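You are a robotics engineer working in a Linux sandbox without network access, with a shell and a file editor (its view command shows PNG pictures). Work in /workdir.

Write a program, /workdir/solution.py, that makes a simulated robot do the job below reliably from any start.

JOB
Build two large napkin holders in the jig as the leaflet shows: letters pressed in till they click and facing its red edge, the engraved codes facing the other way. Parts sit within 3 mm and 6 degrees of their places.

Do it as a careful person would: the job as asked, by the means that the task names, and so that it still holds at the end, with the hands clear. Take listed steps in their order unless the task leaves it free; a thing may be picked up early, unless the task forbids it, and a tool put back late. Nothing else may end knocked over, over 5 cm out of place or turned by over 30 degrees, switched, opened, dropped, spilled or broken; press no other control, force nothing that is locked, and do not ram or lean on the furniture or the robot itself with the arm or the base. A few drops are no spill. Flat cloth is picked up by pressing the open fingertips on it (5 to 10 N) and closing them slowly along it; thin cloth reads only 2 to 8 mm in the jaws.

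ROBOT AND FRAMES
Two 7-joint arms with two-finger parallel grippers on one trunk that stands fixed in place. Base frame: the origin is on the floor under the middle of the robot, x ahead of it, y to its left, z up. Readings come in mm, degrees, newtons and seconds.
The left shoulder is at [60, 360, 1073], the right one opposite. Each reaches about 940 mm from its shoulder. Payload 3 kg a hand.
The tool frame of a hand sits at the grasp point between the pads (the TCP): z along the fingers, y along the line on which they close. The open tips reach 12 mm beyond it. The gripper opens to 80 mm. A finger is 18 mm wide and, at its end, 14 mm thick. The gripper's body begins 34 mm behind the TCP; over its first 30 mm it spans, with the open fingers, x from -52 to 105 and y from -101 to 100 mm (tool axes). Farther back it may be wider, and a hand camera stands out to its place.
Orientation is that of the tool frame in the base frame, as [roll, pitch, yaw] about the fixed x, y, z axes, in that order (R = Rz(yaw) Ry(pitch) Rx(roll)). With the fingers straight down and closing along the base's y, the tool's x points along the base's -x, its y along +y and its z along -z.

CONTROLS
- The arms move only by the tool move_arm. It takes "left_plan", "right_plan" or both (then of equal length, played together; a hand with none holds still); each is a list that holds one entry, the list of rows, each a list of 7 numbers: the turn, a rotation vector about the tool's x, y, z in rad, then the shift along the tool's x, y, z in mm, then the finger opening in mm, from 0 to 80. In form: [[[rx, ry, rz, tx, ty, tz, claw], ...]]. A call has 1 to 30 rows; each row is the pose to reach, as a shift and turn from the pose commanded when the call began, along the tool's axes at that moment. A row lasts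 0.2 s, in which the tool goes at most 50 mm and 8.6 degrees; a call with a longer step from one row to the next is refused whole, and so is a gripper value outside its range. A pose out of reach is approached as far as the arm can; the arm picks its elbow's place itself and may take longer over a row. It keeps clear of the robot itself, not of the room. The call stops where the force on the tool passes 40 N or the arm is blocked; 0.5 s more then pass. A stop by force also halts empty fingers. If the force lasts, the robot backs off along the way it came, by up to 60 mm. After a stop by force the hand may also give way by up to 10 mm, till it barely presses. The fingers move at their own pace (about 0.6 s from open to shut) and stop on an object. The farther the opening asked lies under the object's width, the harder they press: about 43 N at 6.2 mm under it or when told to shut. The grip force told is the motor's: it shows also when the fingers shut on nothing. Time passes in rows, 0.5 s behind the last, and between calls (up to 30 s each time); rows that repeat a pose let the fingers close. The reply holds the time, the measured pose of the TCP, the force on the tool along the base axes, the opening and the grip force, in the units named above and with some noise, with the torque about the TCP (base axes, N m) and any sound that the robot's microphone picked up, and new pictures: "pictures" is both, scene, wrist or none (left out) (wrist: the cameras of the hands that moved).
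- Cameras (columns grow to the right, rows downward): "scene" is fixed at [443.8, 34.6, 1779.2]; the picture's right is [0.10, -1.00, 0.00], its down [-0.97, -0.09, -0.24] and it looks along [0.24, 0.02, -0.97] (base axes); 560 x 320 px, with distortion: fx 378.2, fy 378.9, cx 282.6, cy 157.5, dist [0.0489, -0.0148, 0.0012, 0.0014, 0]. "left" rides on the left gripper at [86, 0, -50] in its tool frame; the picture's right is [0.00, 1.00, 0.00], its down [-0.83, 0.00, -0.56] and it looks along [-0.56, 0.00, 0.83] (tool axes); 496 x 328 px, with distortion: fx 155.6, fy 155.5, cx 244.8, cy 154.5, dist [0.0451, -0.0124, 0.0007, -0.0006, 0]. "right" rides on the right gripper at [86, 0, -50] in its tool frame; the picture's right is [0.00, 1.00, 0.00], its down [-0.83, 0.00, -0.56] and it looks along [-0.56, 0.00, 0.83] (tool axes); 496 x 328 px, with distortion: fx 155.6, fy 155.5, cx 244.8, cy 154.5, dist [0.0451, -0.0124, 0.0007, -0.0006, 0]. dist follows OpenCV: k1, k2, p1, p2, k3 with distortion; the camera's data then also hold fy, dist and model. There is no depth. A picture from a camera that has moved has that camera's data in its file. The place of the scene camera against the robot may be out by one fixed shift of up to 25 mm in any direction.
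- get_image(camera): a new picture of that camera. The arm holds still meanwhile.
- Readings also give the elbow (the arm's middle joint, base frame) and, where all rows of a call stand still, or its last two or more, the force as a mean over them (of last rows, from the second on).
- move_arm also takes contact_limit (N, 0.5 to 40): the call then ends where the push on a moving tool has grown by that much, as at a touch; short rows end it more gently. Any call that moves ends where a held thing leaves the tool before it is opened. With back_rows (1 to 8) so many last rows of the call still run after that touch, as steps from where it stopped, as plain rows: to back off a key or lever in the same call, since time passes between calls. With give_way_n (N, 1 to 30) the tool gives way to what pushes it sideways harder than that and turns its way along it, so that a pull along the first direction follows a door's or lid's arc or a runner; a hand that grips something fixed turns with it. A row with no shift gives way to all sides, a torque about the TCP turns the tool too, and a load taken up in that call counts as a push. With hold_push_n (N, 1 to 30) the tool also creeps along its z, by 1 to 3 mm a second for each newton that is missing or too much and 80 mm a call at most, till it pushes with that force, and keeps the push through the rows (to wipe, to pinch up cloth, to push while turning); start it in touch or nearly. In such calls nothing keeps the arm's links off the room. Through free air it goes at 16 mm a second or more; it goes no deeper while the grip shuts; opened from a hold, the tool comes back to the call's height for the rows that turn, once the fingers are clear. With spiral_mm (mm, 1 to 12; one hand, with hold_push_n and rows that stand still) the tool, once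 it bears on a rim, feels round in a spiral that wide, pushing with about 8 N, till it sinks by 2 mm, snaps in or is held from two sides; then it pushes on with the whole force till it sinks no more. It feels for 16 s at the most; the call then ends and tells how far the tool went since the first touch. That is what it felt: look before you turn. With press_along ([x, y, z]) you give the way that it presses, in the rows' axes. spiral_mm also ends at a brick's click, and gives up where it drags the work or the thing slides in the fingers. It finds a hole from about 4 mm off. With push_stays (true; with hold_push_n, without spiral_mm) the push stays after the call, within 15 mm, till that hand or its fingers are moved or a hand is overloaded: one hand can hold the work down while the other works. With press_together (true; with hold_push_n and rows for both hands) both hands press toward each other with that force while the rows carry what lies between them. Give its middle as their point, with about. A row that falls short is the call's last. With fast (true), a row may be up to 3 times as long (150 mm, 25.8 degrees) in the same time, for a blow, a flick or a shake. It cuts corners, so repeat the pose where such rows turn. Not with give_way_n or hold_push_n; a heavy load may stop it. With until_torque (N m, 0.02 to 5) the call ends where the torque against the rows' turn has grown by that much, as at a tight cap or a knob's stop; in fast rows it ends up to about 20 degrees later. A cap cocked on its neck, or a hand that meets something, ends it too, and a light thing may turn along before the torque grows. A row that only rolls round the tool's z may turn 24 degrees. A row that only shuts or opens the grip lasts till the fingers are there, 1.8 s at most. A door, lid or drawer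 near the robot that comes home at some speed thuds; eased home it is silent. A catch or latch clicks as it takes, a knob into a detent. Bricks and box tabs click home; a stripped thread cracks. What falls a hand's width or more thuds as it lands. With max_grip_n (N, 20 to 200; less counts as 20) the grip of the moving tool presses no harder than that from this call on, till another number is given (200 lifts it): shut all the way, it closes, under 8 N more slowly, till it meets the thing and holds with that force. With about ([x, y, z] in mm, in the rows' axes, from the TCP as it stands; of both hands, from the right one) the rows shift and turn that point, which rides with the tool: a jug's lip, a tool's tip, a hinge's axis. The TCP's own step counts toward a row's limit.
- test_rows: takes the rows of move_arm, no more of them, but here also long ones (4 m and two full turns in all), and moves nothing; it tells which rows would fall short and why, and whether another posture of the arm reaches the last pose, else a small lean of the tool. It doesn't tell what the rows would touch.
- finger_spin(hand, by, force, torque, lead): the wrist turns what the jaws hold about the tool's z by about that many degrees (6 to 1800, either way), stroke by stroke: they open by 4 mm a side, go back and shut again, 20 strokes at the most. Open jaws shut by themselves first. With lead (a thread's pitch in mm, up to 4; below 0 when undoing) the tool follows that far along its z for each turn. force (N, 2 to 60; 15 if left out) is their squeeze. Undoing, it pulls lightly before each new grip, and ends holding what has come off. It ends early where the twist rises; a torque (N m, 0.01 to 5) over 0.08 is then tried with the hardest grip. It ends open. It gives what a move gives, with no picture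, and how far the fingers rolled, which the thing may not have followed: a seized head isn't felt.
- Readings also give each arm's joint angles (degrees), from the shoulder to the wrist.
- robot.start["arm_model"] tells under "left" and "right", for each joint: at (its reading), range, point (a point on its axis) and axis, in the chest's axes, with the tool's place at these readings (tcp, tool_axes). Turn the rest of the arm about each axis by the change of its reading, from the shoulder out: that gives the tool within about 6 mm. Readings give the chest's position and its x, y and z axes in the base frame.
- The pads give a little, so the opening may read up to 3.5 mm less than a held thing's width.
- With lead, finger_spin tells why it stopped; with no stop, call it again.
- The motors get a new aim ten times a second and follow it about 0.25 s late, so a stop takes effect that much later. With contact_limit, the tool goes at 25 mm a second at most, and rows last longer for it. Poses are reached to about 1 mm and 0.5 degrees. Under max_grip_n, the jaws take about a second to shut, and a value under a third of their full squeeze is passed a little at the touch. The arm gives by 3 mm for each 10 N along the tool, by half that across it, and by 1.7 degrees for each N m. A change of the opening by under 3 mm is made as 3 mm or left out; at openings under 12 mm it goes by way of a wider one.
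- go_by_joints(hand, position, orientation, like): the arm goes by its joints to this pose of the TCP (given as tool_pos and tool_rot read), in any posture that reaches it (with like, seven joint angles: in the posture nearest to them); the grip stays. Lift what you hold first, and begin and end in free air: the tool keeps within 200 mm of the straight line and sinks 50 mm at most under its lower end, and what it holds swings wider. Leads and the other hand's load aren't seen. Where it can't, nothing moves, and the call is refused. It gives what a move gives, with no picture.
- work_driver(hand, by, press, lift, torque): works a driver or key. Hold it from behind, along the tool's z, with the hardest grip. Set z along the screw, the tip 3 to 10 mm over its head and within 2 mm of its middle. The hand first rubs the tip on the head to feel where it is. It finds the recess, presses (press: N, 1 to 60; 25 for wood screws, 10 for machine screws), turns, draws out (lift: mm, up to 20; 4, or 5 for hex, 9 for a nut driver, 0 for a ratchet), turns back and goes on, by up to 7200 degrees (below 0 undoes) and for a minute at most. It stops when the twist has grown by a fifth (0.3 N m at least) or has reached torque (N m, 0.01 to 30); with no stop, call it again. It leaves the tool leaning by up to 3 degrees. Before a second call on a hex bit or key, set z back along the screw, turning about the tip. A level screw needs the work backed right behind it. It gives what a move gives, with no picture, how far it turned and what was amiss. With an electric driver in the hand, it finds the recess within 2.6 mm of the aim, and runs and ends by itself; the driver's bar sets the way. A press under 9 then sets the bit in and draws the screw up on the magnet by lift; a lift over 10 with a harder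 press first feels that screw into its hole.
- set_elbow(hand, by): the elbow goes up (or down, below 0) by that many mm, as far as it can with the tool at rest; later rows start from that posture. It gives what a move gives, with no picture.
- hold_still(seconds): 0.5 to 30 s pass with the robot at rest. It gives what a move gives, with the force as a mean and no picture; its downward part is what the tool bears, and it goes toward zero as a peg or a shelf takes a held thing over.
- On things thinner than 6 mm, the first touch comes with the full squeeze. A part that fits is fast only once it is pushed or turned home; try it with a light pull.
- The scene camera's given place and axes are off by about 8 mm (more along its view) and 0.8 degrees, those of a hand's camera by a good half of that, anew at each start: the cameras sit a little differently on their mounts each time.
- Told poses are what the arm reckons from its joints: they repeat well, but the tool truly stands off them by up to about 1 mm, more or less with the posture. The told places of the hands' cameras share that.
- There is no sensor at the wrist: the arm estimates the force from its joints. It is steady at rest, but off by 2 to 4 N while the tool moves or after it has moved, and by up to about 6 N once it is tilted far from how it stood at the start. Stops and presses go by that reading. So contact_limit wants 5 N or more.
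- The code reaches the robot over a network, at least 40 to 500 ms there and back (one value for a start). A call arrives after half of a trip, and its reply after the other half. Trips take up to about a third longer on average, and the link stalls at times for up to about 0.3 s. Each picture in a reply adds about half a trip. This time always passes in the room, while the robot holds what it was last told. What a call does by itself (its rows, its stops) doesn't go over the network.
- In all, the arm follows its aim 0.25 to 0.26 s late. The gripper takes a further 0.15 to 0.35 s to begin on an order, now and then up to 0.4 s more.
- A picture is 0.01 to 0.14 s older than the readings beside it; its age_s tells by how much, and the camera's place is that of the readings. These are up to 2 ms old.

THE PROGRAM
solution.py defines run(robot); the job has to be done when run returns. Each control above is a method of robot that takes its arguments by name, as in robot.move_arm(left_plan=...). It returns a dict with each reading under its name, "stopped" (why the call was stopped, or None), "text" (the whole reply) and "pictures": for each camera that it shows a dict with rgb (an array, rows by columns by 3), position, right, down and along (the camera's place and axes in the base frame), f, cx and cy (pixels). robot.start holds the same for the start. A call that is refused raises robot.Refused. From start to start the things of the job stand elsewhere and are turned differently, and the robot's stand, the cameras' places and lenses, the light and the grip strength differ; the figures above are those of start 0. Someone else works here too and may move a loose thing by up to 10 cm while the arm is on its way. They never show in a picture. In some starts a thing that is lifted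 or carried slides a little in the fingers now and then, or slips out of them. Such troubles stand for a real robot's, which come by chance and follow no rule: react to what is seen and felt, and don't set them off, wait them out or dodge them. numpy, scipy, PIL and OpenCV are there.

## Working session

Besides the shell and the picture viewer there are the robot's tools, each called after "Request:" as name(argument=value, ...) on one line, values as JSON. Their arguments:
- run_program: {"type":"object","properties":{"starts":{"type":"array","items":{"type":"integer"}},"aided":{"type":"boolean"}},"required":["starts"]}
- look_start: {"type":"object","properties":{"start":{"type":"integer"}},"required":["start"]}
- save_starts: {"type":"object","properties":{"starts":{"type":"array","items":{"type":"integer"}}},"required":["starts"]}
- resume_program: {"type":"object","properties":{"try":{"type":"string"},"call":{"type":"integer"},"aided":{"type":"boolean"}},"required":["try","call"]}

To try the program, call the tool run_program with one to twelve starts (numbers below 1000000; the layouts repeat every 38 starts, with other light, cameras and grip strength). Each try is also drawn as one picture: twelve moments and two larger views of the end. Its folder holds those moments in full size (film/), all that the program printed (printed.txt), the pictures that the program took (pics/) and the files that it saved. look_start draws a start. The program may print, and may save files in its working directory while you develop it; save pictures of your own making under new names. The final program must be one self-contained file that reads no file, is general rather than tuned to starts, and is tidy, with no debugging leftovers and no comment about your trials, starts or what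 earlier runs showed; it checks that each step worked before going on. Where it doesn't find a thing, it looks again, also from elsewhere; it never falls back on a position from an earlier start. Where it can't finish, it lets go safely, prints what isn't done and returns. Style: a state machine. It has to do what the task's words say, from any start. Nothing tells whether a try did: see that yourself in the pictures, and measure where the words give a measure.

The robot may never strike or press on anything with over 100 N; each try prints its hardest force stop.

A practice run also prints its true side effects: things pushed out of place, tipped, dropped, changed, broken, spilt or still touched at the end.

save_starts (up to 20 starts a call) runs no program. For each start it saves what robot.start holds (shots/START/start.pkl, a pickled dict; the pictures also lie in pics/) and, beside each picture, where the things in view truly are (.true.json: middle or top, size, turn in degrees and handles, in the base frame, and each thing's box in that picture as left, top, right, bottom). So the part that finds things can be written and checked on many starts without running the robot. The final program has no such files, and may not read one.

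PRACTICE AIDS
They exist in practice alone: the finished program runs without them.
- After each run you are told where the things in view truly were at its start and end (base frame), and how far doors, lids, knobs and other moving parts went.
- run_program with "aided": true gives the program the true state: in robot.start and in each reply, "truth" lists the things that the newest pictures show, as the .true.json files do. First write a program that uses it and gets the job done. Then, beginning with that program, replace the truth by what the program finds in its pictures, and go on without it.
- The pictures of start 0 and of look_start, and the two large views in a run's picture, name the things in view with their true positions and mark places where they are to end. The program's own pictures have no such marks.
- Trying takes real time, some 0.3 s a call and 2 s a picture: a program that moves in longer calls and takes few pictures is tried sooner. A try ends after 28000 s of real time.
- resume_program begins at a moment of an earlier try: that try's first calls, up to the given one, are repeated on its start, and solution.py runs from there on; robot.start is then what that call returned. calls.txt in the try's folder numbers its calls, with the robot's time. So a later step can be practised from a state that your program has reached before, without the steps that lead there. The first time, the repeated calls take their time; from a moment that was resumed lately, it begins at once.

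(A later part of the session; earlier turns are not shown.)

```bash
cd /workdir; cat src/4_kit.py
```

```text
# ---------------------------------------------------------------- a kit and its parts

UPRIGHT = turn('x', 90)         # a plate that stands with its face toward the red edge
TABLE, TABLE_EDGE = -8.0, -280.0                # its w and v in the jig's frame
TRAY_TOP = 12.3                 # the faces of the characters on their rails, in the jig's frame
CALIBRATION_VIEWS = [(105, 200, 0, 20), (150, 110, 0, 20), (55, 110, 0, 20), (105, 120, 0, -5), (105, 130, 0, 45),
                     (105, 120, 45, 10), (105, 120, 90, 0, -15), (105, 120, 90, 0, 15), (105, 120, 135, 0),
                     (135, 110, 180, -10), (75, 110, 180, -10)]
AROUND = np.array(sorted(product(range(-2, 3), repeat=2), key=lambda p: p[0] ** 2 + 1.1 * p[1] ** 2))


class Status(Enum):
    WAITING = auto()            # at its home
    ASTRAY = auto()             # somewhere near its pose
    HELD = auto()
    FITTED = auto()
    LEFT = auto()               # given up


def find_jig(arm):
    """The jig's pose, from its red edge."""
    for x, outward, tilt in ((560, 60, 25), (480, 0, 15), (620, 160, 35), (560, -60, 25)):
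        arm.travel(shift(x, outward * arm.sign, 1000) @ AHEAD @ arm.hand(0, tilt))
        view = arm.look()
        score, pose = view.search(RED_EDGE, shift(730, 0, 748) @ AHEAD, 200, range(-12, 13, 3), 0.5)[0]
        fit = Fit(RED_EDGE, [view], pose, FLAT)
        note('jig', score, fit.share)
        if score > 0.5:
            return fit.pose @ shift(0, 46.4)
    raise Failed('the jig was not found')


class Kit:
    """The pocket and the parts on one side, with the arm on that side and the other as its helper."""

    def __init__(self, arm, helper, jig):
        self.arm, self.helper, self.jig = arm, helper, jig
        self.out = -arm.sign
        self.pocket = self.other = self.foot = self.front = self.rear = None
        self.characters = []

    def place(self, outward, v, w):
        return self.jig @ shift(self.out * outward, v, w)

    def calibrate(self):
        """Finds how the arm's camera sits, from views of the two letters and a touch on one of them."""
        arm = self.arm
        trays = {glyph.shape: glyph.tray for glyph in GLYPHS if not glyph.digit}

        def centre_jig(poses):
            self.jig = shift(*np.mean([(pose - self.place(*trays[shape], TRAY_TOP))[:3, 3] for shape, pose in poses], 0)) @ self.jig

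        sightings = []
        for outward, distance, *angles in CALIBRATION_VIEWS:
            arm.travel(arm.over(self.place(outward, -129.5, TRAY_TOP), distance, *angles), 0 if sightings else TRAVEL_HEIGHT)
            view = arm.look()
            matches = {shape: view.search(shape, self.place(*tray, TRAY_TOP), 25 if sightings else 45)[0][1] for shape, tray in trays.items()}
            fits = {shape: Fit(shape, [view], pose, (0.7, 0.7, 10, 10, 10, 5)) for shape, pose in matches.items()}
            seen = [shape for shape in trays if fits[shape].share > 0.6]
            if seen and not sightings:
                centre_jig((shape, matches[shape]) for shape in seen)
            sightings += [(shape, view, fits[shape]) for shape in seen]
        if len(sightings) < 6:
            raise Failed(f'the {arm.side} camera did not see the letters')
        _, poses, _ = calibrate(sightings)
        letter, v = (poses[LETTER_N], 0) if LETTER_N in poses else (poses[LETTER_K], -6)
        arm.grip(0)
        arm.travel(raised(letter, 20) @ arm.pinch(0, v, 0, 3), 0)
        height = arm.touch(letter, v, 3)[2, 3]
        arm.grip(80)
        arm.mount, poses, scatter = calibrate(sightings, height)
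        note('mount', to_vector(arm.mount), scatter, len(sightings))
        if scatter > 0.5:
            raise Failed(f'the views of the {arm.side} camera do not agree')
        centre_jig(poses.items())
        bare = apply(self.jig, [[(self.out * 210, v, TABLE) for v in range(-250, -60, 5)]])
        arm.white = np.median(np.vstack([view.sample(view.rgb, bare)[view.sees(view.project(bare))] for _, view, _ in sightings]), 0)

    def measure_pocket(self):
        arm, self.pocket = self.arm, self.place(POCKET_U, 0, 0)
        views = []
        for distance, *angles in ((150, 0, 30), (130, 90, 10, -10)):
            arm.travel(arm.over(self.pocket @ shift(0, -10), distance, *angles), 860)
            views.append(arm.look())
        top = raised(self.pocket, FENCE_HEIGHT)
        guesses = [top] + [pose for reach in (6, 25) for _, pose in views[0].search(FENCES, top, reach, (-2, 0, 2))[:1]]
        fit = max((Fit(FENCES, views, guess, LYING[:5] + (3,)) for guess in guesses), key=lambda fit: fit.share)
        note('pocket', desc(fit.pose), fit.share, to_vector(inv(top) @ fit.pose))
        if fit.share < 0.65:
            raise Failed(f'the {arm.side} pocket was not found')
        self.pocket = raised(levelled(fit.pose), -FENCE_HEIGHT)
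        self.jig = self.pocket @ shift(-self.out * POCKET_U)

    def list_parts(self, other):
        self.other = other
        self.foot = Foot(self)
        self.front = DrilledPlate(self)
        self.rear = EngravedPlate(self)
        self.characters = [Character(self, glyph) for glyph in GLYPHS]

    def watch(self, height=37.0, tilt=60.0, lean=15.0):
        """The helper's view from the front, of a place that high over the foot."""
        helper = self.helper
        pose = helper.over(self.foot.pose @ shift(-self.out * 20, -25, height), 200, 0, tilt, lean)
        if not helper.turned_up:
            helper.turn_up()
            helper.travel(shift(-50) @ pose)
        helper.move(pose)
        return helper.look()

    def overhead(self):
        """The arm's view from right above the foot, between the plates."""
        arm = self.arm
        self.helper.park()
        arm.travel(arm.over(levelled(self.foot.pose) @ shift(0, -17), 235, 0, 15), 920)
        return arm.look()


class Part:
    """A part of a kit. It waits at `home`, and `pose` is where it was last seen or left.

    It is built in by `find`, `take` and `install`, once the part that it `needs` is fitted."""
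    grip_force, tries_per_grip = 200, 3

    def __init__(self, kit, name, shape, home, needs=None):
        self.kit, self.arm, self.helper, self.out = kit, kit.arm, kit.helper, kit.out
        self.name, self.shape, self.needs = f'{kit.arm.side} {name}', shape, needs
        self.body = np.vstack([shape.points, shape.points - (0, 0, shape.thickness)])
        self.home = self.pose = home
        self.status, self.failures, self.moves = Status.WAITING, 0, 0

    def accept(self, fit, share):
        """Takes the fit for the part's pose at home, if it is good enough."""
        note('find', self.name, desc(inv(self.pose) @ fit.pose), fit.share, fit.holes)
        if fit.share < share:
            self.status = Status.ASTRAY
            raise Failed('it is not where it was expected')
        self.pose = fit.pose

    def sight(self, arm, distance, height=TRAVEL_HEIGHT, spread=LYING, **angles):
        """Looks at the part where it lies flat, and fits its shape."""
        arm.travel(arm.over(levelled(self.pose), distance, **angles), height)
        view = arm.look()
        return Fit(self.shape, [view], view.search(self.shape, levelled(self.pose), 25, range(-10, 11, 5))[0][1], spread)

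    def back_off(self):
        """Takes the hands out of tight places, after a step has failed."""
        for arm in (self.arm, self.helper):
            if arm.load:
                arm.move(raised(arm.aim, 20))
            elif gap(arm.aim, arm.parking)[0] > 1:
                arm.move(arm.aim @ shift(0, 0, -25))

    # ------------------------------------------------------------ once it has gone astray

    def recheck(self):
        """Looks for the part in those of its places that a search cannot make out."""

    def signs(self, pose, views):
        """How much the views speak for the part's back being where the pose has it."""
        return 0.0

    def classify(self):
        """Notes whether the part, as it was found, needs no moving."""
        if (np.abs(to_vector(inv(self.home) @ self.pose)) < (4, 4, 8, 5, 5, 2.5)).all():
            self.status = Status.WAITING

    def site(self, u, v, angle=None):
        """The frame of a grip, which closes along its x: at that angle to u, or else on the faces."""
        return shift(u, v, -self.shape.thickness / 2) @ (turn('y', 90) if angle is None else turn('z', angle))

    def entries(self):
        """Poses in which the arm may bring the part to its seat, with a cost for each."""
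        return []

    def remaining(self, poses):
        """A cost of what is left to do once the part is let go in these orientations."""
        slant = np.degrees(np.arccos(np.clip(poses[:, 2, 2], -1, 1)))
        falls_back = slant < 82 - np.degrees(np.arctan(self.shape.thickness / 2 / self.shape.half.min()))
        askew = 3 - (poses[:, :3, :3] * self.home[:3, :3]).sum((1, 2))
        return np.select([falls_back, slant > 160], [15 + (slant / 25) ** 2 + askew, 70.0], np.inf)


class Foot(Part):
    def __init__(self, kit):
        super().__init__(kit, 'foot', FOOT, kit.place(315, -200.5, 14.6))

    @property
    def seat(self):
        return raised(self.kit.pocket, FOOT_THICKNESS)

    def tipped(self, tilt):
        """The foot in its pocket, with its far edge raised."""
        return self.kit.pocket @ shift(0, -FOOT_WIDTH / 2) @ turn('x', tilt) @ shift(0, FOOT_WIDTH / 2, FOOT_THICKNESS)

    def find(self):
        self.helper.park()
        self.accept(self.sight(self.arm, 170, yaw=180, tilt=0), 0.45)

    def take(self):
        """Pushes the foot a little away from the rack behind it, and grips it across its width."""
        arm = self.arm
        arm.grip(0)
        start, end = (by_corner(levelled(self.pose) @ shift(0, v, -6) @ arm.hand(180, 10), 1) for v in (34, 22))
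        arm.travel(start, 0)
        arm.move(end, step=3)
        arm.move(raised(start, 25))
        arm.grip(80)
        self.pose = self.pose @ shift(0, -8)
        self.accept(self.sight(arm, 170, 0, yaw=180, tilt=0), 0.45)
        gripped = levelled(self.pose) @ shift(0, -7)
        arm.travel(by_corner(gripped @ shift(self.out * 10, 0, -6) @ arm.hand(90, 3, 20), 1))
        arm.seize(self, gripped, FOOT_WIDTH)
        arm.move(shift(-15, 0, 30) @ arm.aim)

    def measure_hold(self):
        arm = self.arm
        fit = Fit(FOOT, [arm.look()], arm.pose @ arm.held, FREE, 10)
        note('held', desc(inv(arm.pose @ arm.held) @ fit.pose), fit.share)
        arm.held = inv(arm.pose) @ fit.pose

    def install(self):
        """Lays the foot between the fences. Where the reach asks for a tilt, it is slid against the near ones."""
        arm, pocket = self.arm, self.kit.pocket

        def pose_at(tilt, u=0.0, v=0.0, w=0.0):
            return pocket @ shift(u, v, w) @ inv(pocket) @ self.tipped(tilt) @ inv(arm.held)

        self.measure_hold()
        tilt = arm.least_tilt(lambda t: pose_at(t, 0, 2), 1)
        behind = 2.5 if tilt > 7 else 0.0
        if gap(arm.aim, pose_at(tilt))[0] > 80:
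            arm.move(*[placed(arm.aim, self.kit.place(70, v, 45)[:3, 3]) for v in (-200, -65)])
        arm.travel(pose_at(tilt, 0, behind, 25), 0)
        self.measure_hold()
        for u, v in 1.2 * AROUND[:9] + (0, behind):
            arm.settle(pose_at(tilt, u, v, 9), 0.5)
            height = (arm.lean(pose_at(tilt, u, v, -2)) - pose_at(tilt))[2, 3]
            note('down', tilt, u, v, height, arm.force)
            if height < (4.4 if behind else 2.5):
                break
        else:
            raise Failed('it did not go between the fences')
        arm.lean(pose_at(tilt, u, v, height))
        if behind:
            arm.lean(pose_at(tilt, u, -2, height), 1)
            arm.lean(placed(arm.aim, arm.pose[:3, 3]))
        arm.release(FOOT_WIDTH + 6, Status.ASTRAY)
        arm.move(raised(arm.aim, 30))
        arm.grip(80)
        self.pose = self.seat
        self.accept(self.sight(arm, 140, 0, FREE, tilt=25), 0.45)
        if not self.seated(self.pose):
            raise Failed('it does not lie flat in its pocket')
        self.status = Status.FITTED

    def measure_seat(self):
        """Looks again where the foot lies, past the plate that stands in its front slots."""
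        fit = Fit(FOOT, [self.kit.overhead()], self.pose, LYING, 4, lambda points, _: points[:, 1] > -12)
        note('foot', to_vector(inv(self.pose) @ fit.pose), to_vector(inv(self.seat) @ fit.pose), fit.share)
        if fit.share > 0.5 and self.seated(fit.pose):
            self.pose = fit.pose

    def seated(self, pose):
        error = to_vector(inv(self.seat) @ pose)
        return np.abs(error[:3]).max() < 2.5 and np.abs(error[3:]).max() < 3

    def classify(self):
        super().classify()
        if self.seated(self.pose):
            self.status = Status.FITTED

    def sites(self):
        """Where the part can be gripped: the grip's frame, the width there and a cost."""
        return ([(self.site(u, 0, 90), FOOT_WIDTH, abs(u) / 10) for u in (0, -20, 20, -45, 45)]
                + [(self.site(0, v), FOOT_THICKNESS, 5) for v in (-20, 20)])

    def entries(self):
        return [(self.tipped(tilt), tilt / 4) for tilt in (1, 8, 15, 22)]
```

```bash
cd /workdir; cat src/5_plates.py
```

```text
# ---------------------------------------------------------------- the plates

BASE = shift(0, SHOULDER, -THICKNESS / 2)       # the line on which a plate stands


def above_foot(points, _):
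    return points[:, 1] > SHOULDER + 4


def between_pads(held):
    """The nearest pose in the hand at which a plate lies flat between the pads."""
    side = np.sign(held[1, 2])
    pose = aligned(held, 2, np.array([0, side, 0]))
    pose[1, 3] = side * THICKNESS / 2
    return pose


class Plate(Part):
    """A plate, whose face is the side that ends toward the red edge. Its slots are at `slot_v`.

    From the block on the helper's side, the helper lifts it by a tab and hands it to the arm."""

    def __init__(self, kit, name, shape, slot_v):
        self.block, self.slot_v = kit.other.place(315, 22.5, 51.3), slot_v
        super().__init__(kit, name, shape, self.block, kit.foot)

    @property
    def seat(self):
        return levelled(self.kit.foot.pose) @ shift(0, self.slot_v - THICKNESS / 2, -SHOULDER) @ UPRIGHT

    def stands(self, view):
        """Whether the view from above shows the plate in its slots. If so, its pose is noted."""
        fits = [Fit(self.shape, [view], self.leaning(self.seat, lean), (1.5, 0.7, 1, 3, 3, 1.5), 6, above_foot, ()) for lean in (-4, 0, 4)]
        fit = max(fits, key=lambda fit: fit.share)
        u, v, w = apply(inv(self.seat) @ fit.pose, (0, PLATE_TOP, 0)) - (0, PLATE_TOP, 0)
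        note('stands', self.name, u, v, w, fit.share)
        if fit.share < 0.5 or abs(u) > 7 or not -7 < v < 4.5:
            return False
        self.pose = self.leaning(self.seat, np.degrees(w / (PLATE_TOP - SHOULDER)))
        return True

    def lean(self, pose):
        """How far the plate's top leans toward the red edge."""
        return to_vector(inv(self.seat) @ pose)[0]

    def leaning(self, pose, degrees):
        return pose @ BASE @ turn('x', degrees - self.lean(pose)) @ inv(BASE)

    def by_top(self, depth, outward=48.0):
        """The arm's pose with its fingers astride the plate's top."""
        return shift(self.out * outward, PLATE_TOP - depth, -THICKNESS / 2) @ inv(UPRIGHT) @ self.arm.hand(90, 0, 35)

    def find(self):
        self.arm.park()
        self.accept(self.sight(self.helper, 140, tilt=25), 0.45)

    def take(self):
        giver, plate = self.helper, levelled(self.pose)

        def pose_at(tilt, clear=-0.8):
            return by_corner(plate @ shift(-self.out * SLOT_U, SHOULDER - clear, -9) @ giver.hand(0, tilt), 1)

        tilt = giver.least_tilt(pose_at)
        self.arm.grip(30)
        self.arm.travel(self.meeting() @ self.by_top(12) @ shift(0, 0, -110))
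        giver.grip(TAB_WIDTH + 11)
        giver.travel(pose_at(tilt, 7), 880)
        giver.settle(pose_at(tilt, 4), 0.6)
        giver.lean(pose_at(tilt))
        giver.seize(self, plate, TAB_WIDTH)
        giver.move(raised(giver.aim, 20))

    def meeting(self):
        """The plate's pose as it changes hands."""
        return self.kit.place(45, -55, 145) @ UPRIGHT

    def measure_hold(self, holder, viewer):
        fit = self.fit(viewer.look(), holder.pose @ holder.held)
        note('held', desc(inv(holder.pose @ holder.held) @ fit.pose), fit.share, fit.holes)
        holder.held = inv(holder.pose) @ fit.pose

    def hand_over(self):
        arm, giver = self.arm, self.helper
        self.measure_hold(giver, giver)
        if not giver.turned_up:
            giver.rise(890)
            giver.swing(self.kit.other.place(120, -75, 165), up=True)
        giver.travel(self.meeting() @ inv(giver.held), 885)
        self.measure_hold(giver, giver)
        plate = giver.pose @ giver.held
        arm.move(plate @ self.by_top(12) @ shift(0, 0, -30))
        arm.move(plate @ self.by_top(12), step=15)
        arm.seize(self, plate, THICKNESS)
        giver.release(40, Status.HELD)
        giver.move(giver.aim @ shift(0, 0, -70))
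        self.measure_hold(arm, giver)
        arm.held = between_pads(arm.held)

    def tipped(self, tilt):
        """The plate in its slots, with its top tipped toward the robot."""
        tabs = shift(0, TAB_END, -THICKNESS / 2)
        return self.seat @ tabs @ turn('x', tilt) @ inv(tabs)

    def hover(self, height, across=0.0, behind=0.0, tilt=None):
        """The arm's pose with the held plate that high over its slots, tipped as far as the arm's reach asks for."""
        def pose_at(t):
            return self.seat @ shift(across, height, -behind) @ inv(self.seat) @ self.tipped(t) @ inv(self.arm.held)

        return pose_at(self.arm.least_tilt(pose_at, 0, LONGEST_STRETCH - 3) if tilt is None else tilt)

    def install(self):
        arm = self.arm
        if self.helper.load is self:
            self.hand_over()
        self.line_up()
        for across, behind in (1.6, 1.3) * AROUND[:21 if self.failures else 9]:
            seat = self.hover(0, across, behind)
            arm.move(raised(seat, 15))
            arm.settle(raised(seat, 13), 0.5, apply(arm.held, (0, TAB_END, 0)))
            height = (arm.lean(raised(seat, 3.5), 2.5) - seat)[2, 3]
            if height < 5.5:
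                height = (arm.lean(raised(seat, -3), 2.5) - seat)[2, 3]
            note('insert', across, behind, desc(inv(self.seat) @ arm.pose @ arm.held), arm.force)
            if -2.2 < height < 3.5:
                break
        else:
            raise Failed('its tabs did not find their slots')
        arm.lean(raised(seat, height))
        arm.release(14, Status.ASTRAY)
        arm.move(self.in_reach(self.hover(height, across, behind, 0)), step=3)
        arm.move(arm.aim @ shift(0, 0, -50))
        if not self.stands(self.kit.overhead()):
            raise Failed('it does not stand in its slots')
        self.status = Status.FITTED

    def in_reach(self, pose):
        """The pose, with the fingers tipped away from the robot as far as the arm's reach asks for."""
        def pose_at(tilt):
            return placed(turn('y', -tilt) @ pose, pose[:3, 3])

        return pose_at(self.arm.least_tilt(pose_at, 0, LONGEST_STRETCH - 3))

    def straighten(self):
        """Sets the standing plate upright between the nearly shut fingers."""
        arm = self.arm
        astride = self.in_reach(self.leaning(self.pose, 0) @ self.by_top(0, 58))
        arm.grip(30)
        arm.travel(astride @ shift(0, 0, -40), 930)
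        arm.settle(astride, 0.5)
        for opening in (20, 13, 8.5, 8.5, 30):
            arm.grip(opening)
        arm.move(astride @ shift(0, 0, -50))

    def recheck(self):
        if gap(self.pose, self.seat)[0] < 160 and self.stands(self.kit.overhead()):
            self.status = Status.FITTED

    def sites(self):
        return ([(self.site(u, TAB_END + 3, 0), TAB_WIDTH, 0) for u in (-SLOT_U, SLOT_U)]
                + [(self.site(u, v), THICKNESS, 2) for u, v in ((-48, 46), (0, 46), (48, 46), (-65, 5), (65, 5), (0, -38))])

    def entries(self):
        return [(self.tipped(tilt), tilt / 2) for tilt in (0, 4, 8)]


class DrilledPlate(Plate):
    """The front plate. While a character is pressed in, the helper backs it at the v of `backstop`."""

    def __init__(self, kit):
        super().__init__(kit, 'drilled plate', DRILLED, -SLOT_V)
        self.backstop, self.backed = THICKNESS / 2 - SLOT_V + 0.5, False

    def fit(self, view, guess):
        return Fit(DRILLED, [view], view.match_holes(DRILLED.holes, guess, 15, FREE), FREE, 2.5)

    def line_up(self):
        """Brings the plate over its slots, where the helper sees it together with the foot."""
        arm, foot = self.arm, self.kit.foot.pose
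        arm.move(self.hover(70))
        view = self.kit.watch()
        seen = Fit(FOOT, [view], view.search(FOOT, foot, 8)[0][1], (0.4, 0.4, 1, 5, 5, 3))
        arm.move(self.hover(16))
        fit = self.fit(self.helper.look(), arm.pose @ arm.held)
        note('plate', desc(inv(arm.pose @ arm.held) @ fit.pose), fit.share, fit.holes, 'foot', desc(inv(foot) @ seen.pose), seen.share)
        error = to_vector(inv(arm.pose @ arm.held) @ shift(*(foot - seen.pose)[:3, 3]) @ fit.pose)
        arm.held = arm.held @ from_vector(error * (0, 0, 1, 1, 1, 0))

    def open_holes(self):
        return DRILLED.holes[[hole for c in self.kit.characters if c.status is not Status.FITTED for hole in c.glyph.holes]]

    def see(self, view, leans=(-2, 0.5, 3), behind=0.0):
        """The standing plate as this view of the arm's camera shows it, sought at these leans."""
        holes = self.open_holes()
        height = 0.4 if len(holes) > 4 and not behind else 0.02
        spread = (1, 0.7, 1, 2, 2, 2) if len(holes) == len(DRILLED.holes) else (1, 0.5, 0.15, 1.5, height, 1.5)
        fits = []
        for lean in leans:
            guess = self.leaning(self.pose @ shift(0, 0, -behind), lean)
            guess = Fit(DRILLED, [view], guess, (1, 0.02, 0.02, 1, 0.02, 1), 10, above_foot, holes[:0]).pose
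            fits.append(Fit(DRILLED, [view], guess, spread, 4, above_foot, holes))
        fit = max(fits, key=lambda fit: fit.share + fit.holes / 10)
        note('plate', to_vector(inv(self.kit.pocket @ shift(0, -SLOT_V - THICKNESS / 2, FOOT_THICKNESS - SHOULDER) @ UPRIGHT) @ fit.pose), fit.holes, fit.share)
        return fit.pose

    def backing(self):
        """The helper's pose with its open fingers astride the plate's inner top corner, the rear one against the plate."""
        pocket = self.kit.pocket
        u = apply(inv(pocket), self.pose[:3, 3])[0]
        corner = pocket @ shift(u - self.out * 67, self.backstop, FOOT_THICKNESS - SHOULDER + 46.5)
        return corner @ turn('xz', (42, -self.out * 67)) @ turn('xz', (180, 90)) @ shift(0, self.out * 4.9, -12)

    def way_in(self):
        """The helper's poses from where it stands by up to the plate."""
        backing = self.backing()
        return shift(0, self.out * 120, 90) @ backing, shift(0, self.out * 25, 45) @ backing, backing @ shift(0, 0, -20)

    def stand_by(self):
        helper, standby = self.helper, self.way_in()[0]
        if gap(helper.aim, standby)[0] > 20:
            self.arm.park()
            helper.park()
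            helper.grip(28)
            helper.repose(helper.staging, standby, WRIST_INWARD)
            helper.move(at_height(standby, 980), standby)

    def back(self):
        """Sets the helper's fingers astride the plate, so that it stands upright and can be pushed on."""
        helper, self.backed = self.helper, True
        helper.move(*self.way_in()[1:])
        helper.move(self.backing(), step=5)
        helper.grip(13)
        for _ in range(2 * (len(self.open_holes()) == len(DRILLED.holes))):
            self.pose = self.see(self.arm.look(), (-1, 1.5))
            lean = self.lean(self.pose)
            self.backstop += 1.65 * np.clip(lean - 0.3, -2, 2.5) if abs(lean) > 0.7 else -1.0
            helper.move(self.backing(), step=1)
            if lean > 0.7:
                break

    def free(self):
        if self.backed:
            self.helper.grip(28)
            self.helper.move(*self.way_in()[::-1])
            self.backed = False


class EngravedPlate(Plate):
    """The rear plate. It waits upright in a rack, with its code toward the robot."""

    def __init__(self, kit):
        super().__init__(kit, 'engraved plate', ENGRAVED, SLOT_V)
        self.home = self.pose = kit.place(315, -110.5 - THICKNESS / 2, 56) @ UPRIGHT @ ENGRAVED.flip
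        self.needs = kit.front

    def fit(self, view, guess):
        return Fit(SHADED, [view], guess, FREE, 10)

    def fit_in_rack(self):
        arm, views = self.arm, []
        for outward, tilt in ((25, 35), (-25, 25)):
            place = self.home @ ENGRAVED.flip @ inv(UPRIGHT) @ shift(self.out * outward, 0, 10)
            arm.travel(arm.over(place, 180, 0, tilt), 0 if views else TRAVEL_HEIGHT)
            views.append(arm.look())
        return Fit(SHADED, views, self.home, FREE, 10)

    def find(self):
        self.helper.park()
        self.arm.park()
        self.kit.foot.measure_seat()
        if self.home is self.block:
            return super().find()
        self.accept(self.fit_in_rack(), 0.4)

    def take(self):
        """Lifts the plate out of its rack and turns its code away."""
        if self.home is self.block:
            return super().take()
        arm, grasp = self.arm, self.pose @ self.by_top(8)
        arm.grip(30)
        arm.rise(980)
        arm.repose(raised(grasp, 140)[:3, 3], grasp, WRIST_ROUND)
        arm.move(grasp @ shift(0, 0, -40))
        arm.settle(grasp, 0.5)
        arm.seize(self, self.pose, THICKNESS)
        arm.held = inv(self.by_top(8))
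        arm.move(raised(arm.aim, 30), step=10)
        arm.move(raised(arm.aim, 35))
        arm.by_steps([self.kit.place(300, -130, 212) @ arm.hand(180 + 90 * way, 0, -35 * way) for way in (1, 0, -1)], WRIST_LEANING)
        arm.move(self.hover(130, self.out * 170))

    def line_up(self):
        """Shows the plate to the helper over the one in front, to see whether it has slid, and lowers it behind that."""
        arm = self.arm
        if apply(inv(self.seat), arm.aim[:3, 3])[2] > 30:
            arm.move(self.hover(130, 0, -75))
        arm.move(self.hover(130))
        view = self.kit.watch(175, 88, 0)
        fit = max((Fit(SHADED, [view], arm.pose @ arm.held @ turn('z', roll), (0.5, 0.5, 5, 5, 5, 1), 10) for roll in (0, -7, 7)), key=lambda fit: fit.share)
        error = to_vector(inv(arm.pose @ arm.held) @ fit.pose) * (0, 0, 1, 1, 1, 0)
        note('rear', desc(inv(arm.pose @ arm.held) @ fit.pose), fit.share)
        if fit.share > 0.5 and (np.abs(error[2:5]) > (1.8, 2, 3)).any():
            arm.held = arm.held @ from_vector(error)

    def recheck(self):
        """Unless the plate has dropped back into its rack, the block becomes its home."""
        super().recheck()
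        if self.status is Status.ASTRAY and self.home is not self.block:
            fit = self.fit_in_rack()
            note('rack', desc(inv(self.home) @ fit.pose), fit.share)
            if fit.share > 0.45 and gap(self.home, fit.pose)[0] < 15:
                self.pose, self.status = fit.pose, Status.WAITING
            else:
                self.home = self.block

    def signs(self, pose, views):
        """The code shows as a rough patch."""
        patch = apply(pose, [[(u, v, -THICKNESS) for u in range(-24, 25, 3)] for v in range(-30, 16, 3)])
        lights = [view.sample(view.light, patch) for view in views if view.facing(self.shape, pose) < -0.3]
        return sum(np.median(np.abs(np.diff(light))) / (light.mean() + 0.01) - 0.04 for light in lights)
```

```bash
cd /workdir; cat src/6_chars.py
```

```text
# ---------------------------------------------------------------- the characters

@dataclass(frozen=True)
class Glyph:
    """`tray` is its place as (outward, v) in the jig's frame, `seat` its place on the plate and
    `holes` numbers its two holes, the upper one first. `pinch` is the grip for Arm.pinch and
    `width` its width.

    There is no room for a finger between two characters. So one that goes in `beside` the one
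    before it is pinched just under its face, hung in its holes, with its top and its right side
    ahead by the angles `askew`, and then pressed home with a fingertip.

    One that lies too near the standing plate for the hand is first `moved` along its rails."""
    name: str
    shape: Shape
    tray: tuple
    seat: tuple
    holes: tuple
    pinch: tuple
    width: float
    askew: tuple
    beside: bool
    moved: tuple = ()

    @property
    def digit(self):
        return self.pinch[3] < 0

    @property
    def pins(self):
        """Where the pins stand on the back."""
        return DRILLED.holes[list(self.holes)] - (*self.seat, THICKNESS)


GLYPHS = (
    Glyph('first 8', DIGIT_8, (105, -197.5), (-23.12, -20.84), (4, 5), (0, 8.8, 4.6, -28), 19.25, (0.5, 0), False),
    Glyph('5', DIGIT_5, (157, -197.5), (-0.73, -20.9), (6, 7), (-0.5, 12.6, 1.9, -24), 18.8, (1.5, 3.5), True),
    Glyph('last 8', DIGIT_8, (53, -197.5), (21.9, -20.84), (8, 9), (0, 7.7, 3.3, -28), 19.25, (1, 3), True),
    Glyph('K', LETTER_K, (141, -129.5), (-20.32, 24.74), (0, 1), (-3.95, -6.4, 4.5, 9), 26.7, (1, 0), False),
    Glyph('N', LETTER_N, (69, -129.5), (19.27, 24.47), (2, 3), (0, -2, 2.4, 7), 38.55, (1.5, 1.5), True, (8.2, -11.5)),
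)
TRIES = (                       # offsets at which the pins are tried on the holes
    (0, 0.2), (0, -1.0), (0, 1.4), (0, -2.2), (0, 2.6), (0, -3.4), (1.2, 0.2), (-1.2, 0.2))
LIGHT_GRIP = 20


class Character(Part):
    grip_force, tries_per_grip = LIGHT_GRIP, 1

    def __init__(self, kit, glyph):
        self.glyph, self.plate = glyph, kit.front
        self.rails = kit.place(*glyph.tray, TRAY_TOP)
        self.pin = shift(*glyph.pins[0] - (0, 0, PIN_LENGTH / 2))
        self.gripped = None
        super().__init__(kit, glyph.name, glyph.shape, self.rails @ shift(*glyph.moved), kit.front)
        self.body = np.vstack([self.body, glyph.pins - (0, 0, PIN_LENGTH)])
        if glyph.moved:
            self.pose, self.status = self.rails, Status.ASTRAY

    @property
    def seat(self):
        return self.plate.pose @ shift(*self.glyph.seat, THICKNESS)

    def turning_place(self):
        return self.kit.place(100, -150, 62)

    def find(self):
        arm, shape = self.arm, self.shape
        self.plate.stand_by()
        pinch = arm.pinch(*self.glyph.pinch)
        camera = apply(pinch, arm.camera[:3, 3])
        arm.grip(0)
        place, views = self.home, []
        for spot in ((0, 32, 62), (0, 75, 62)) if self.glyph.digit else ((0, 0, 125), (0, 45, 115)):
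            arm.travel(place @ shift(*(spot - camera)) @ pinch, 0 if views or arm.aim[2, 3] < 870 else 870)
            views.append(arm.look())
            if len(views) == 1:
                guesses = [place] + [pose for _, pose in views[0].search(shape, place, 12, range(-24, 25, 6), 2.0)[:2]]
                place = max((Fit(shape, views, guess, FLAT) for guess in guesses), key=lambda fit: fit.share).pose
        self.accept(Fit(shape, views, place, LYING[:5] + (2,)), 0.6)

    def take(self):
        """Feels the height of the face, and pinches the character from its rails."""
        arm, glyph = self.arm, self.glyph
        _, v, _, tilt = glyph.pinch
        pinch = arm.pinch(*glyph.pinch)
        place = arm.touch(levelled(self.pose), 0 if glyph.digit else v, tilt)
        arm.grip(glyph.width + (17 if self.shape is LETTER_K else 11))
        arm.move(raised(place, 8) @ pinch)
        arm.settle(place @ pinch, (0.35, 0.35, 0.2))
        arm.grip(glyph.width - 0.55)
        error = to_vector(pinch @ inv(arm.pose) @ place)
        note('grip', error)
        arm.seize(self, place, glyph.width)
        arm.held = self.gripped = inv(pinch) @ shift(0, *error[4:])
        arm.move(raised(arm.aim, 30), step=15)

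    def measure_hold(self, view):
        """Checks that the character is still near where it was gripped, and notes where it is."""
        arm = self.arm
        pose = arm.pose @ self.gripped
        if self.glyph.digit:
            pin = pose @ self.pin @ turn('x', -90)
            quality, seen = view.search(PIN, pin, 5, (0,), 5.0)[0]
            error = to_vector(inv(pose) @ seen @ inv(pin) @ pose)
            good, held = quality > 0.4 and np.abs(error).max() < 1.3, shift(error[3], 0, error[5])
        else:
            fit = Fit(self.shape, [view], pose, FLAT, 10)
            quality, error = fit.share, to_vector(inv(pose) @ fit.pose)
            slid = np.abs(error).max() > 1.3
            good, held = quality > (0.6 if slid else 0.4) and np.abs(error).max() < 6, from_vector(error * (0, 0, slid, 1, slid, 0))
        note('in hand', error[2:], quality, arm.opening)
        if not good:
            raise Failed('it has slid in the fingers')
        arm.held = self.gripped @ held

    def presented(self, w, u=0.0, v=0.0, roll=0.0):
        """The arm's pose with the held character's face that far from the plate at its upper pin."""
        pitch, yaw = self.glyph.askew
        plate = self.plate.leaning(self.plate.pose, min(self.plate.lean(self.plate.pose), 1.0))
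        place = placed(plate, apply(self.seat, (u, v, w - THICKNESS))) @ turn('z', roll)
        return place @ self.pin @ turn('xy', (-pitch, yaw)) @ inv(self.pin) @ inv(self.arm.held)

    def install(self):
        """Takes the held character to the plate and presses it in till it clicks."""
        arm, plate = self.arm, self.plate
        arm.swing(self.turning_place(), up=True)
        arm.move(self.presented(70))
        plate.pose = plate.see(arm.look())
        arm.move(self.presented(50))
        plate.back()
        clicks = arm.clicks
        for u, v in TRIES:
            arm.move(self.presented(30), step=8)
            view = arm.look()
            self.measure_hold(view)
            plate.pose = plate.see(view, (-0.5, 1.5))
            arm.grip(0, LIGHT_GRIP if self.glyph.beside else 200)
            arm.settle(self.presented(12.5, u, v), 0.3)
            note('before', u, v, truths(arm)[-1:])
            rest = arm.force
            arm.lean(self.presented(8.5, u, v), 1)
            if not self.glyph.beside:
                self.push(lambda w: self.presented(w, u, v), 6.5, rest, 26)
            elif self.hang(u, v, rest):
                self.press_home(rest)
                break
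            if arm.clicks > clicks:
                arm.lean(self.presented(5.5, u, v))
                arm.release(self.glyph.width + 9, Status.FITTED)
                break
            arm.move(self.presented(14, u, v), step=3)
        else:
            raise Failed('its pins did not find their holes')
        if arm.clicks == clicks:
            raise Failed('it did not click')
        self.pose, self.status = self.seat, Status.FITTED
        self.back_off()

    def hang(self, u, v, rest):
        """Pushes the held character lightly, and wiggles it where it sticks.
        True if it is then deep enough to stay in its holes."""
        arm, digit, w, wiggled = self.arm, self.glyph.digit, 6.0, False
        for _ in range(4):
            arm.lean(self.presented(w, u, v), 1)
            force = (rest - arm.force)[0]
            plate = self.plate.see(arm.look(), (-2, 0), 0.5)
            depth = apply(inv(plate) @ arm.pose @ arm.held, (*self.pin[:2, 3], 0))[2]
            note('hang', w, 'force', force, 'kin', apply(inv(self.plate.pose) @ arm.pose @ arm.held, (*self.pin[:2, 3], 0))[2], 'depth', depth)
            if depth < 7.2 or force > 4 and (wiggled or not 7.6 < depth < (8.5 if digit else 9.5)):
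                break
            if force > 4:
                roll, wiggled = 1.5 if digit else 0.8, True
                arm.play([self.presented(w, u, v, roll * way) for way in (1, 1, 1, -1, -1, -1, 1, 1, -1, -1, 0)])
            else:
                w -= min(depth - 6, 2.5)
        return depth < (7.6 if digit else 8.2)

    def press_home(self, rest):
        """Lets go of the hung character and at once presses on it with the right fingertip."""
        arm, digit = self.arm, self.glyph.digit
        opening, clicks = self.glyph.width + 4.5, arm.clicks
        tips = shift(2, 2.5 * digit, -THICKNESS) @ turn('y', 4) @ arm.pinch(-opening / 2 - 13, 0, 0, -33 if digit else 5)

        def pose_at(w, u=0.0):
            return self.seat @ shift(u, 0, w) @ tips

        back = self.drawn_back(12, (9 if digit else -9, 0, 12))
        arm.unload(Status.ASTRAY)
        arm.play([arm.aim, back, back, *line(back, pose_at(12)), pose_at(12), pose_at(7), pose_at(5.5)], opening)
        self.push(pose_at, 4, rest, 32)
        for u in (2.5, -2.5):
            if arm.clicks == clicks:
                arm.lean(pose_at(3.5), 3)
                arm.lean(pose_at(3.5, u), 1)
                self.push(lambda w: pose_at(w, u), 2, rest, 32)
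        arm.lean(pose_at(5.5), 3)

    def push(self, pose_at, start, rest, limit):
        """Goes toward the plate step by step, till a click or that force."""
        arm, clicks = self.arm, self.arm.clicks
        trace = []  # note
        for w in np.arange(start, -25, -1.5):
            moved = arm.play([pose_at(w)] * 3)
            trace.append('%.0f' % (rest - arm.force)[0])  # note
            if not moved or arm.clicks > clicks or (rest - arm.force)[0] > limit:
                break
        note('push', *trace, 'w', w, 'click' * (arm.clicks > clicks), arm.stopped or '')

    def drawn_back(self, w, point=(0, 0, 0)):
        """The arm's pose, moved away from the plate till that point of the tool is at least that far from it."""
        plate, aim = self.plate.pose, self.arm.aim
        return shift(*plate[:3, 2] * max(w - apply(inv(plate) @ aim, point)[2], 0)) @ aim

    def back_off(self):
        """Takes both hands away from the plate and turns the arm's hand down again."""
        arm = self.arm
        if not arm.turned_up:
            return super().back_off()
        arm.move(self.drawn_back(28), step=3)
        arm.move(self.drawn_back(55))
        self.plate.free()
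        arm.move(self.drawn_back(80))
        note('end', truths(arm))
        arm.swing(self.turning_place(), up=False)

    def signs(self, pose, views):
        """The pins are redder than the places that mirror them."""
        pins = np.array([pin + (u, v, -w) for pin in self.glyph.pins for u, v in oval(0, 0, 0.6, 0.6)[::3] for w in (1.5, 2.5, 3.5)])
        total = 0.0
        for view in views:
            if self.shape is DIGIT_8 and view.facing(self.shape, pose) < 0.25:
                red, _, light = view.hues()
                here, mirror = view.sample(np.clip(red, 0, 0.3) * np.clip(light / 0.15 - 1, 0, 1), apply(pose, [pins, pins * (-1, 1, 1)]))
                total += (here.mean() - mirror.mean() - 0.025) / 4
        return total

    def sites(self):
        found = [(self.site(0, 0), THICKNESS, 8)]
        for angle in range(0, 180, 15):
            turned = apply(turn('z', -angle), self.shape.points)
            across = turned[np.abs(turned[:, 1]) < 9, 0]
            u, v, _ = apply(turn('z', angle), ((across.max() + across.min()) / 2, 0, 0))
            cost = 0 if angle == 90 else {LETTER_N: 0, LETTER_K: 12}.get(self.shape, 3) if angle == 0 else 12
            found.append((self.site(u, v, angle), np.ptp(across), cost))
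        return found

    def remaining(self, poses):
        """A character can also be stood on its side."""
        slant, askew = np.degrees(np.arcsin(np.clip(np.abs(poses[:, 2, [2, 1]]), 0, 1))).T
        return np.where((slant < 9) & (askew < 13), 38 + slant / 2 + askew / 3, super().remaining(poses))
```

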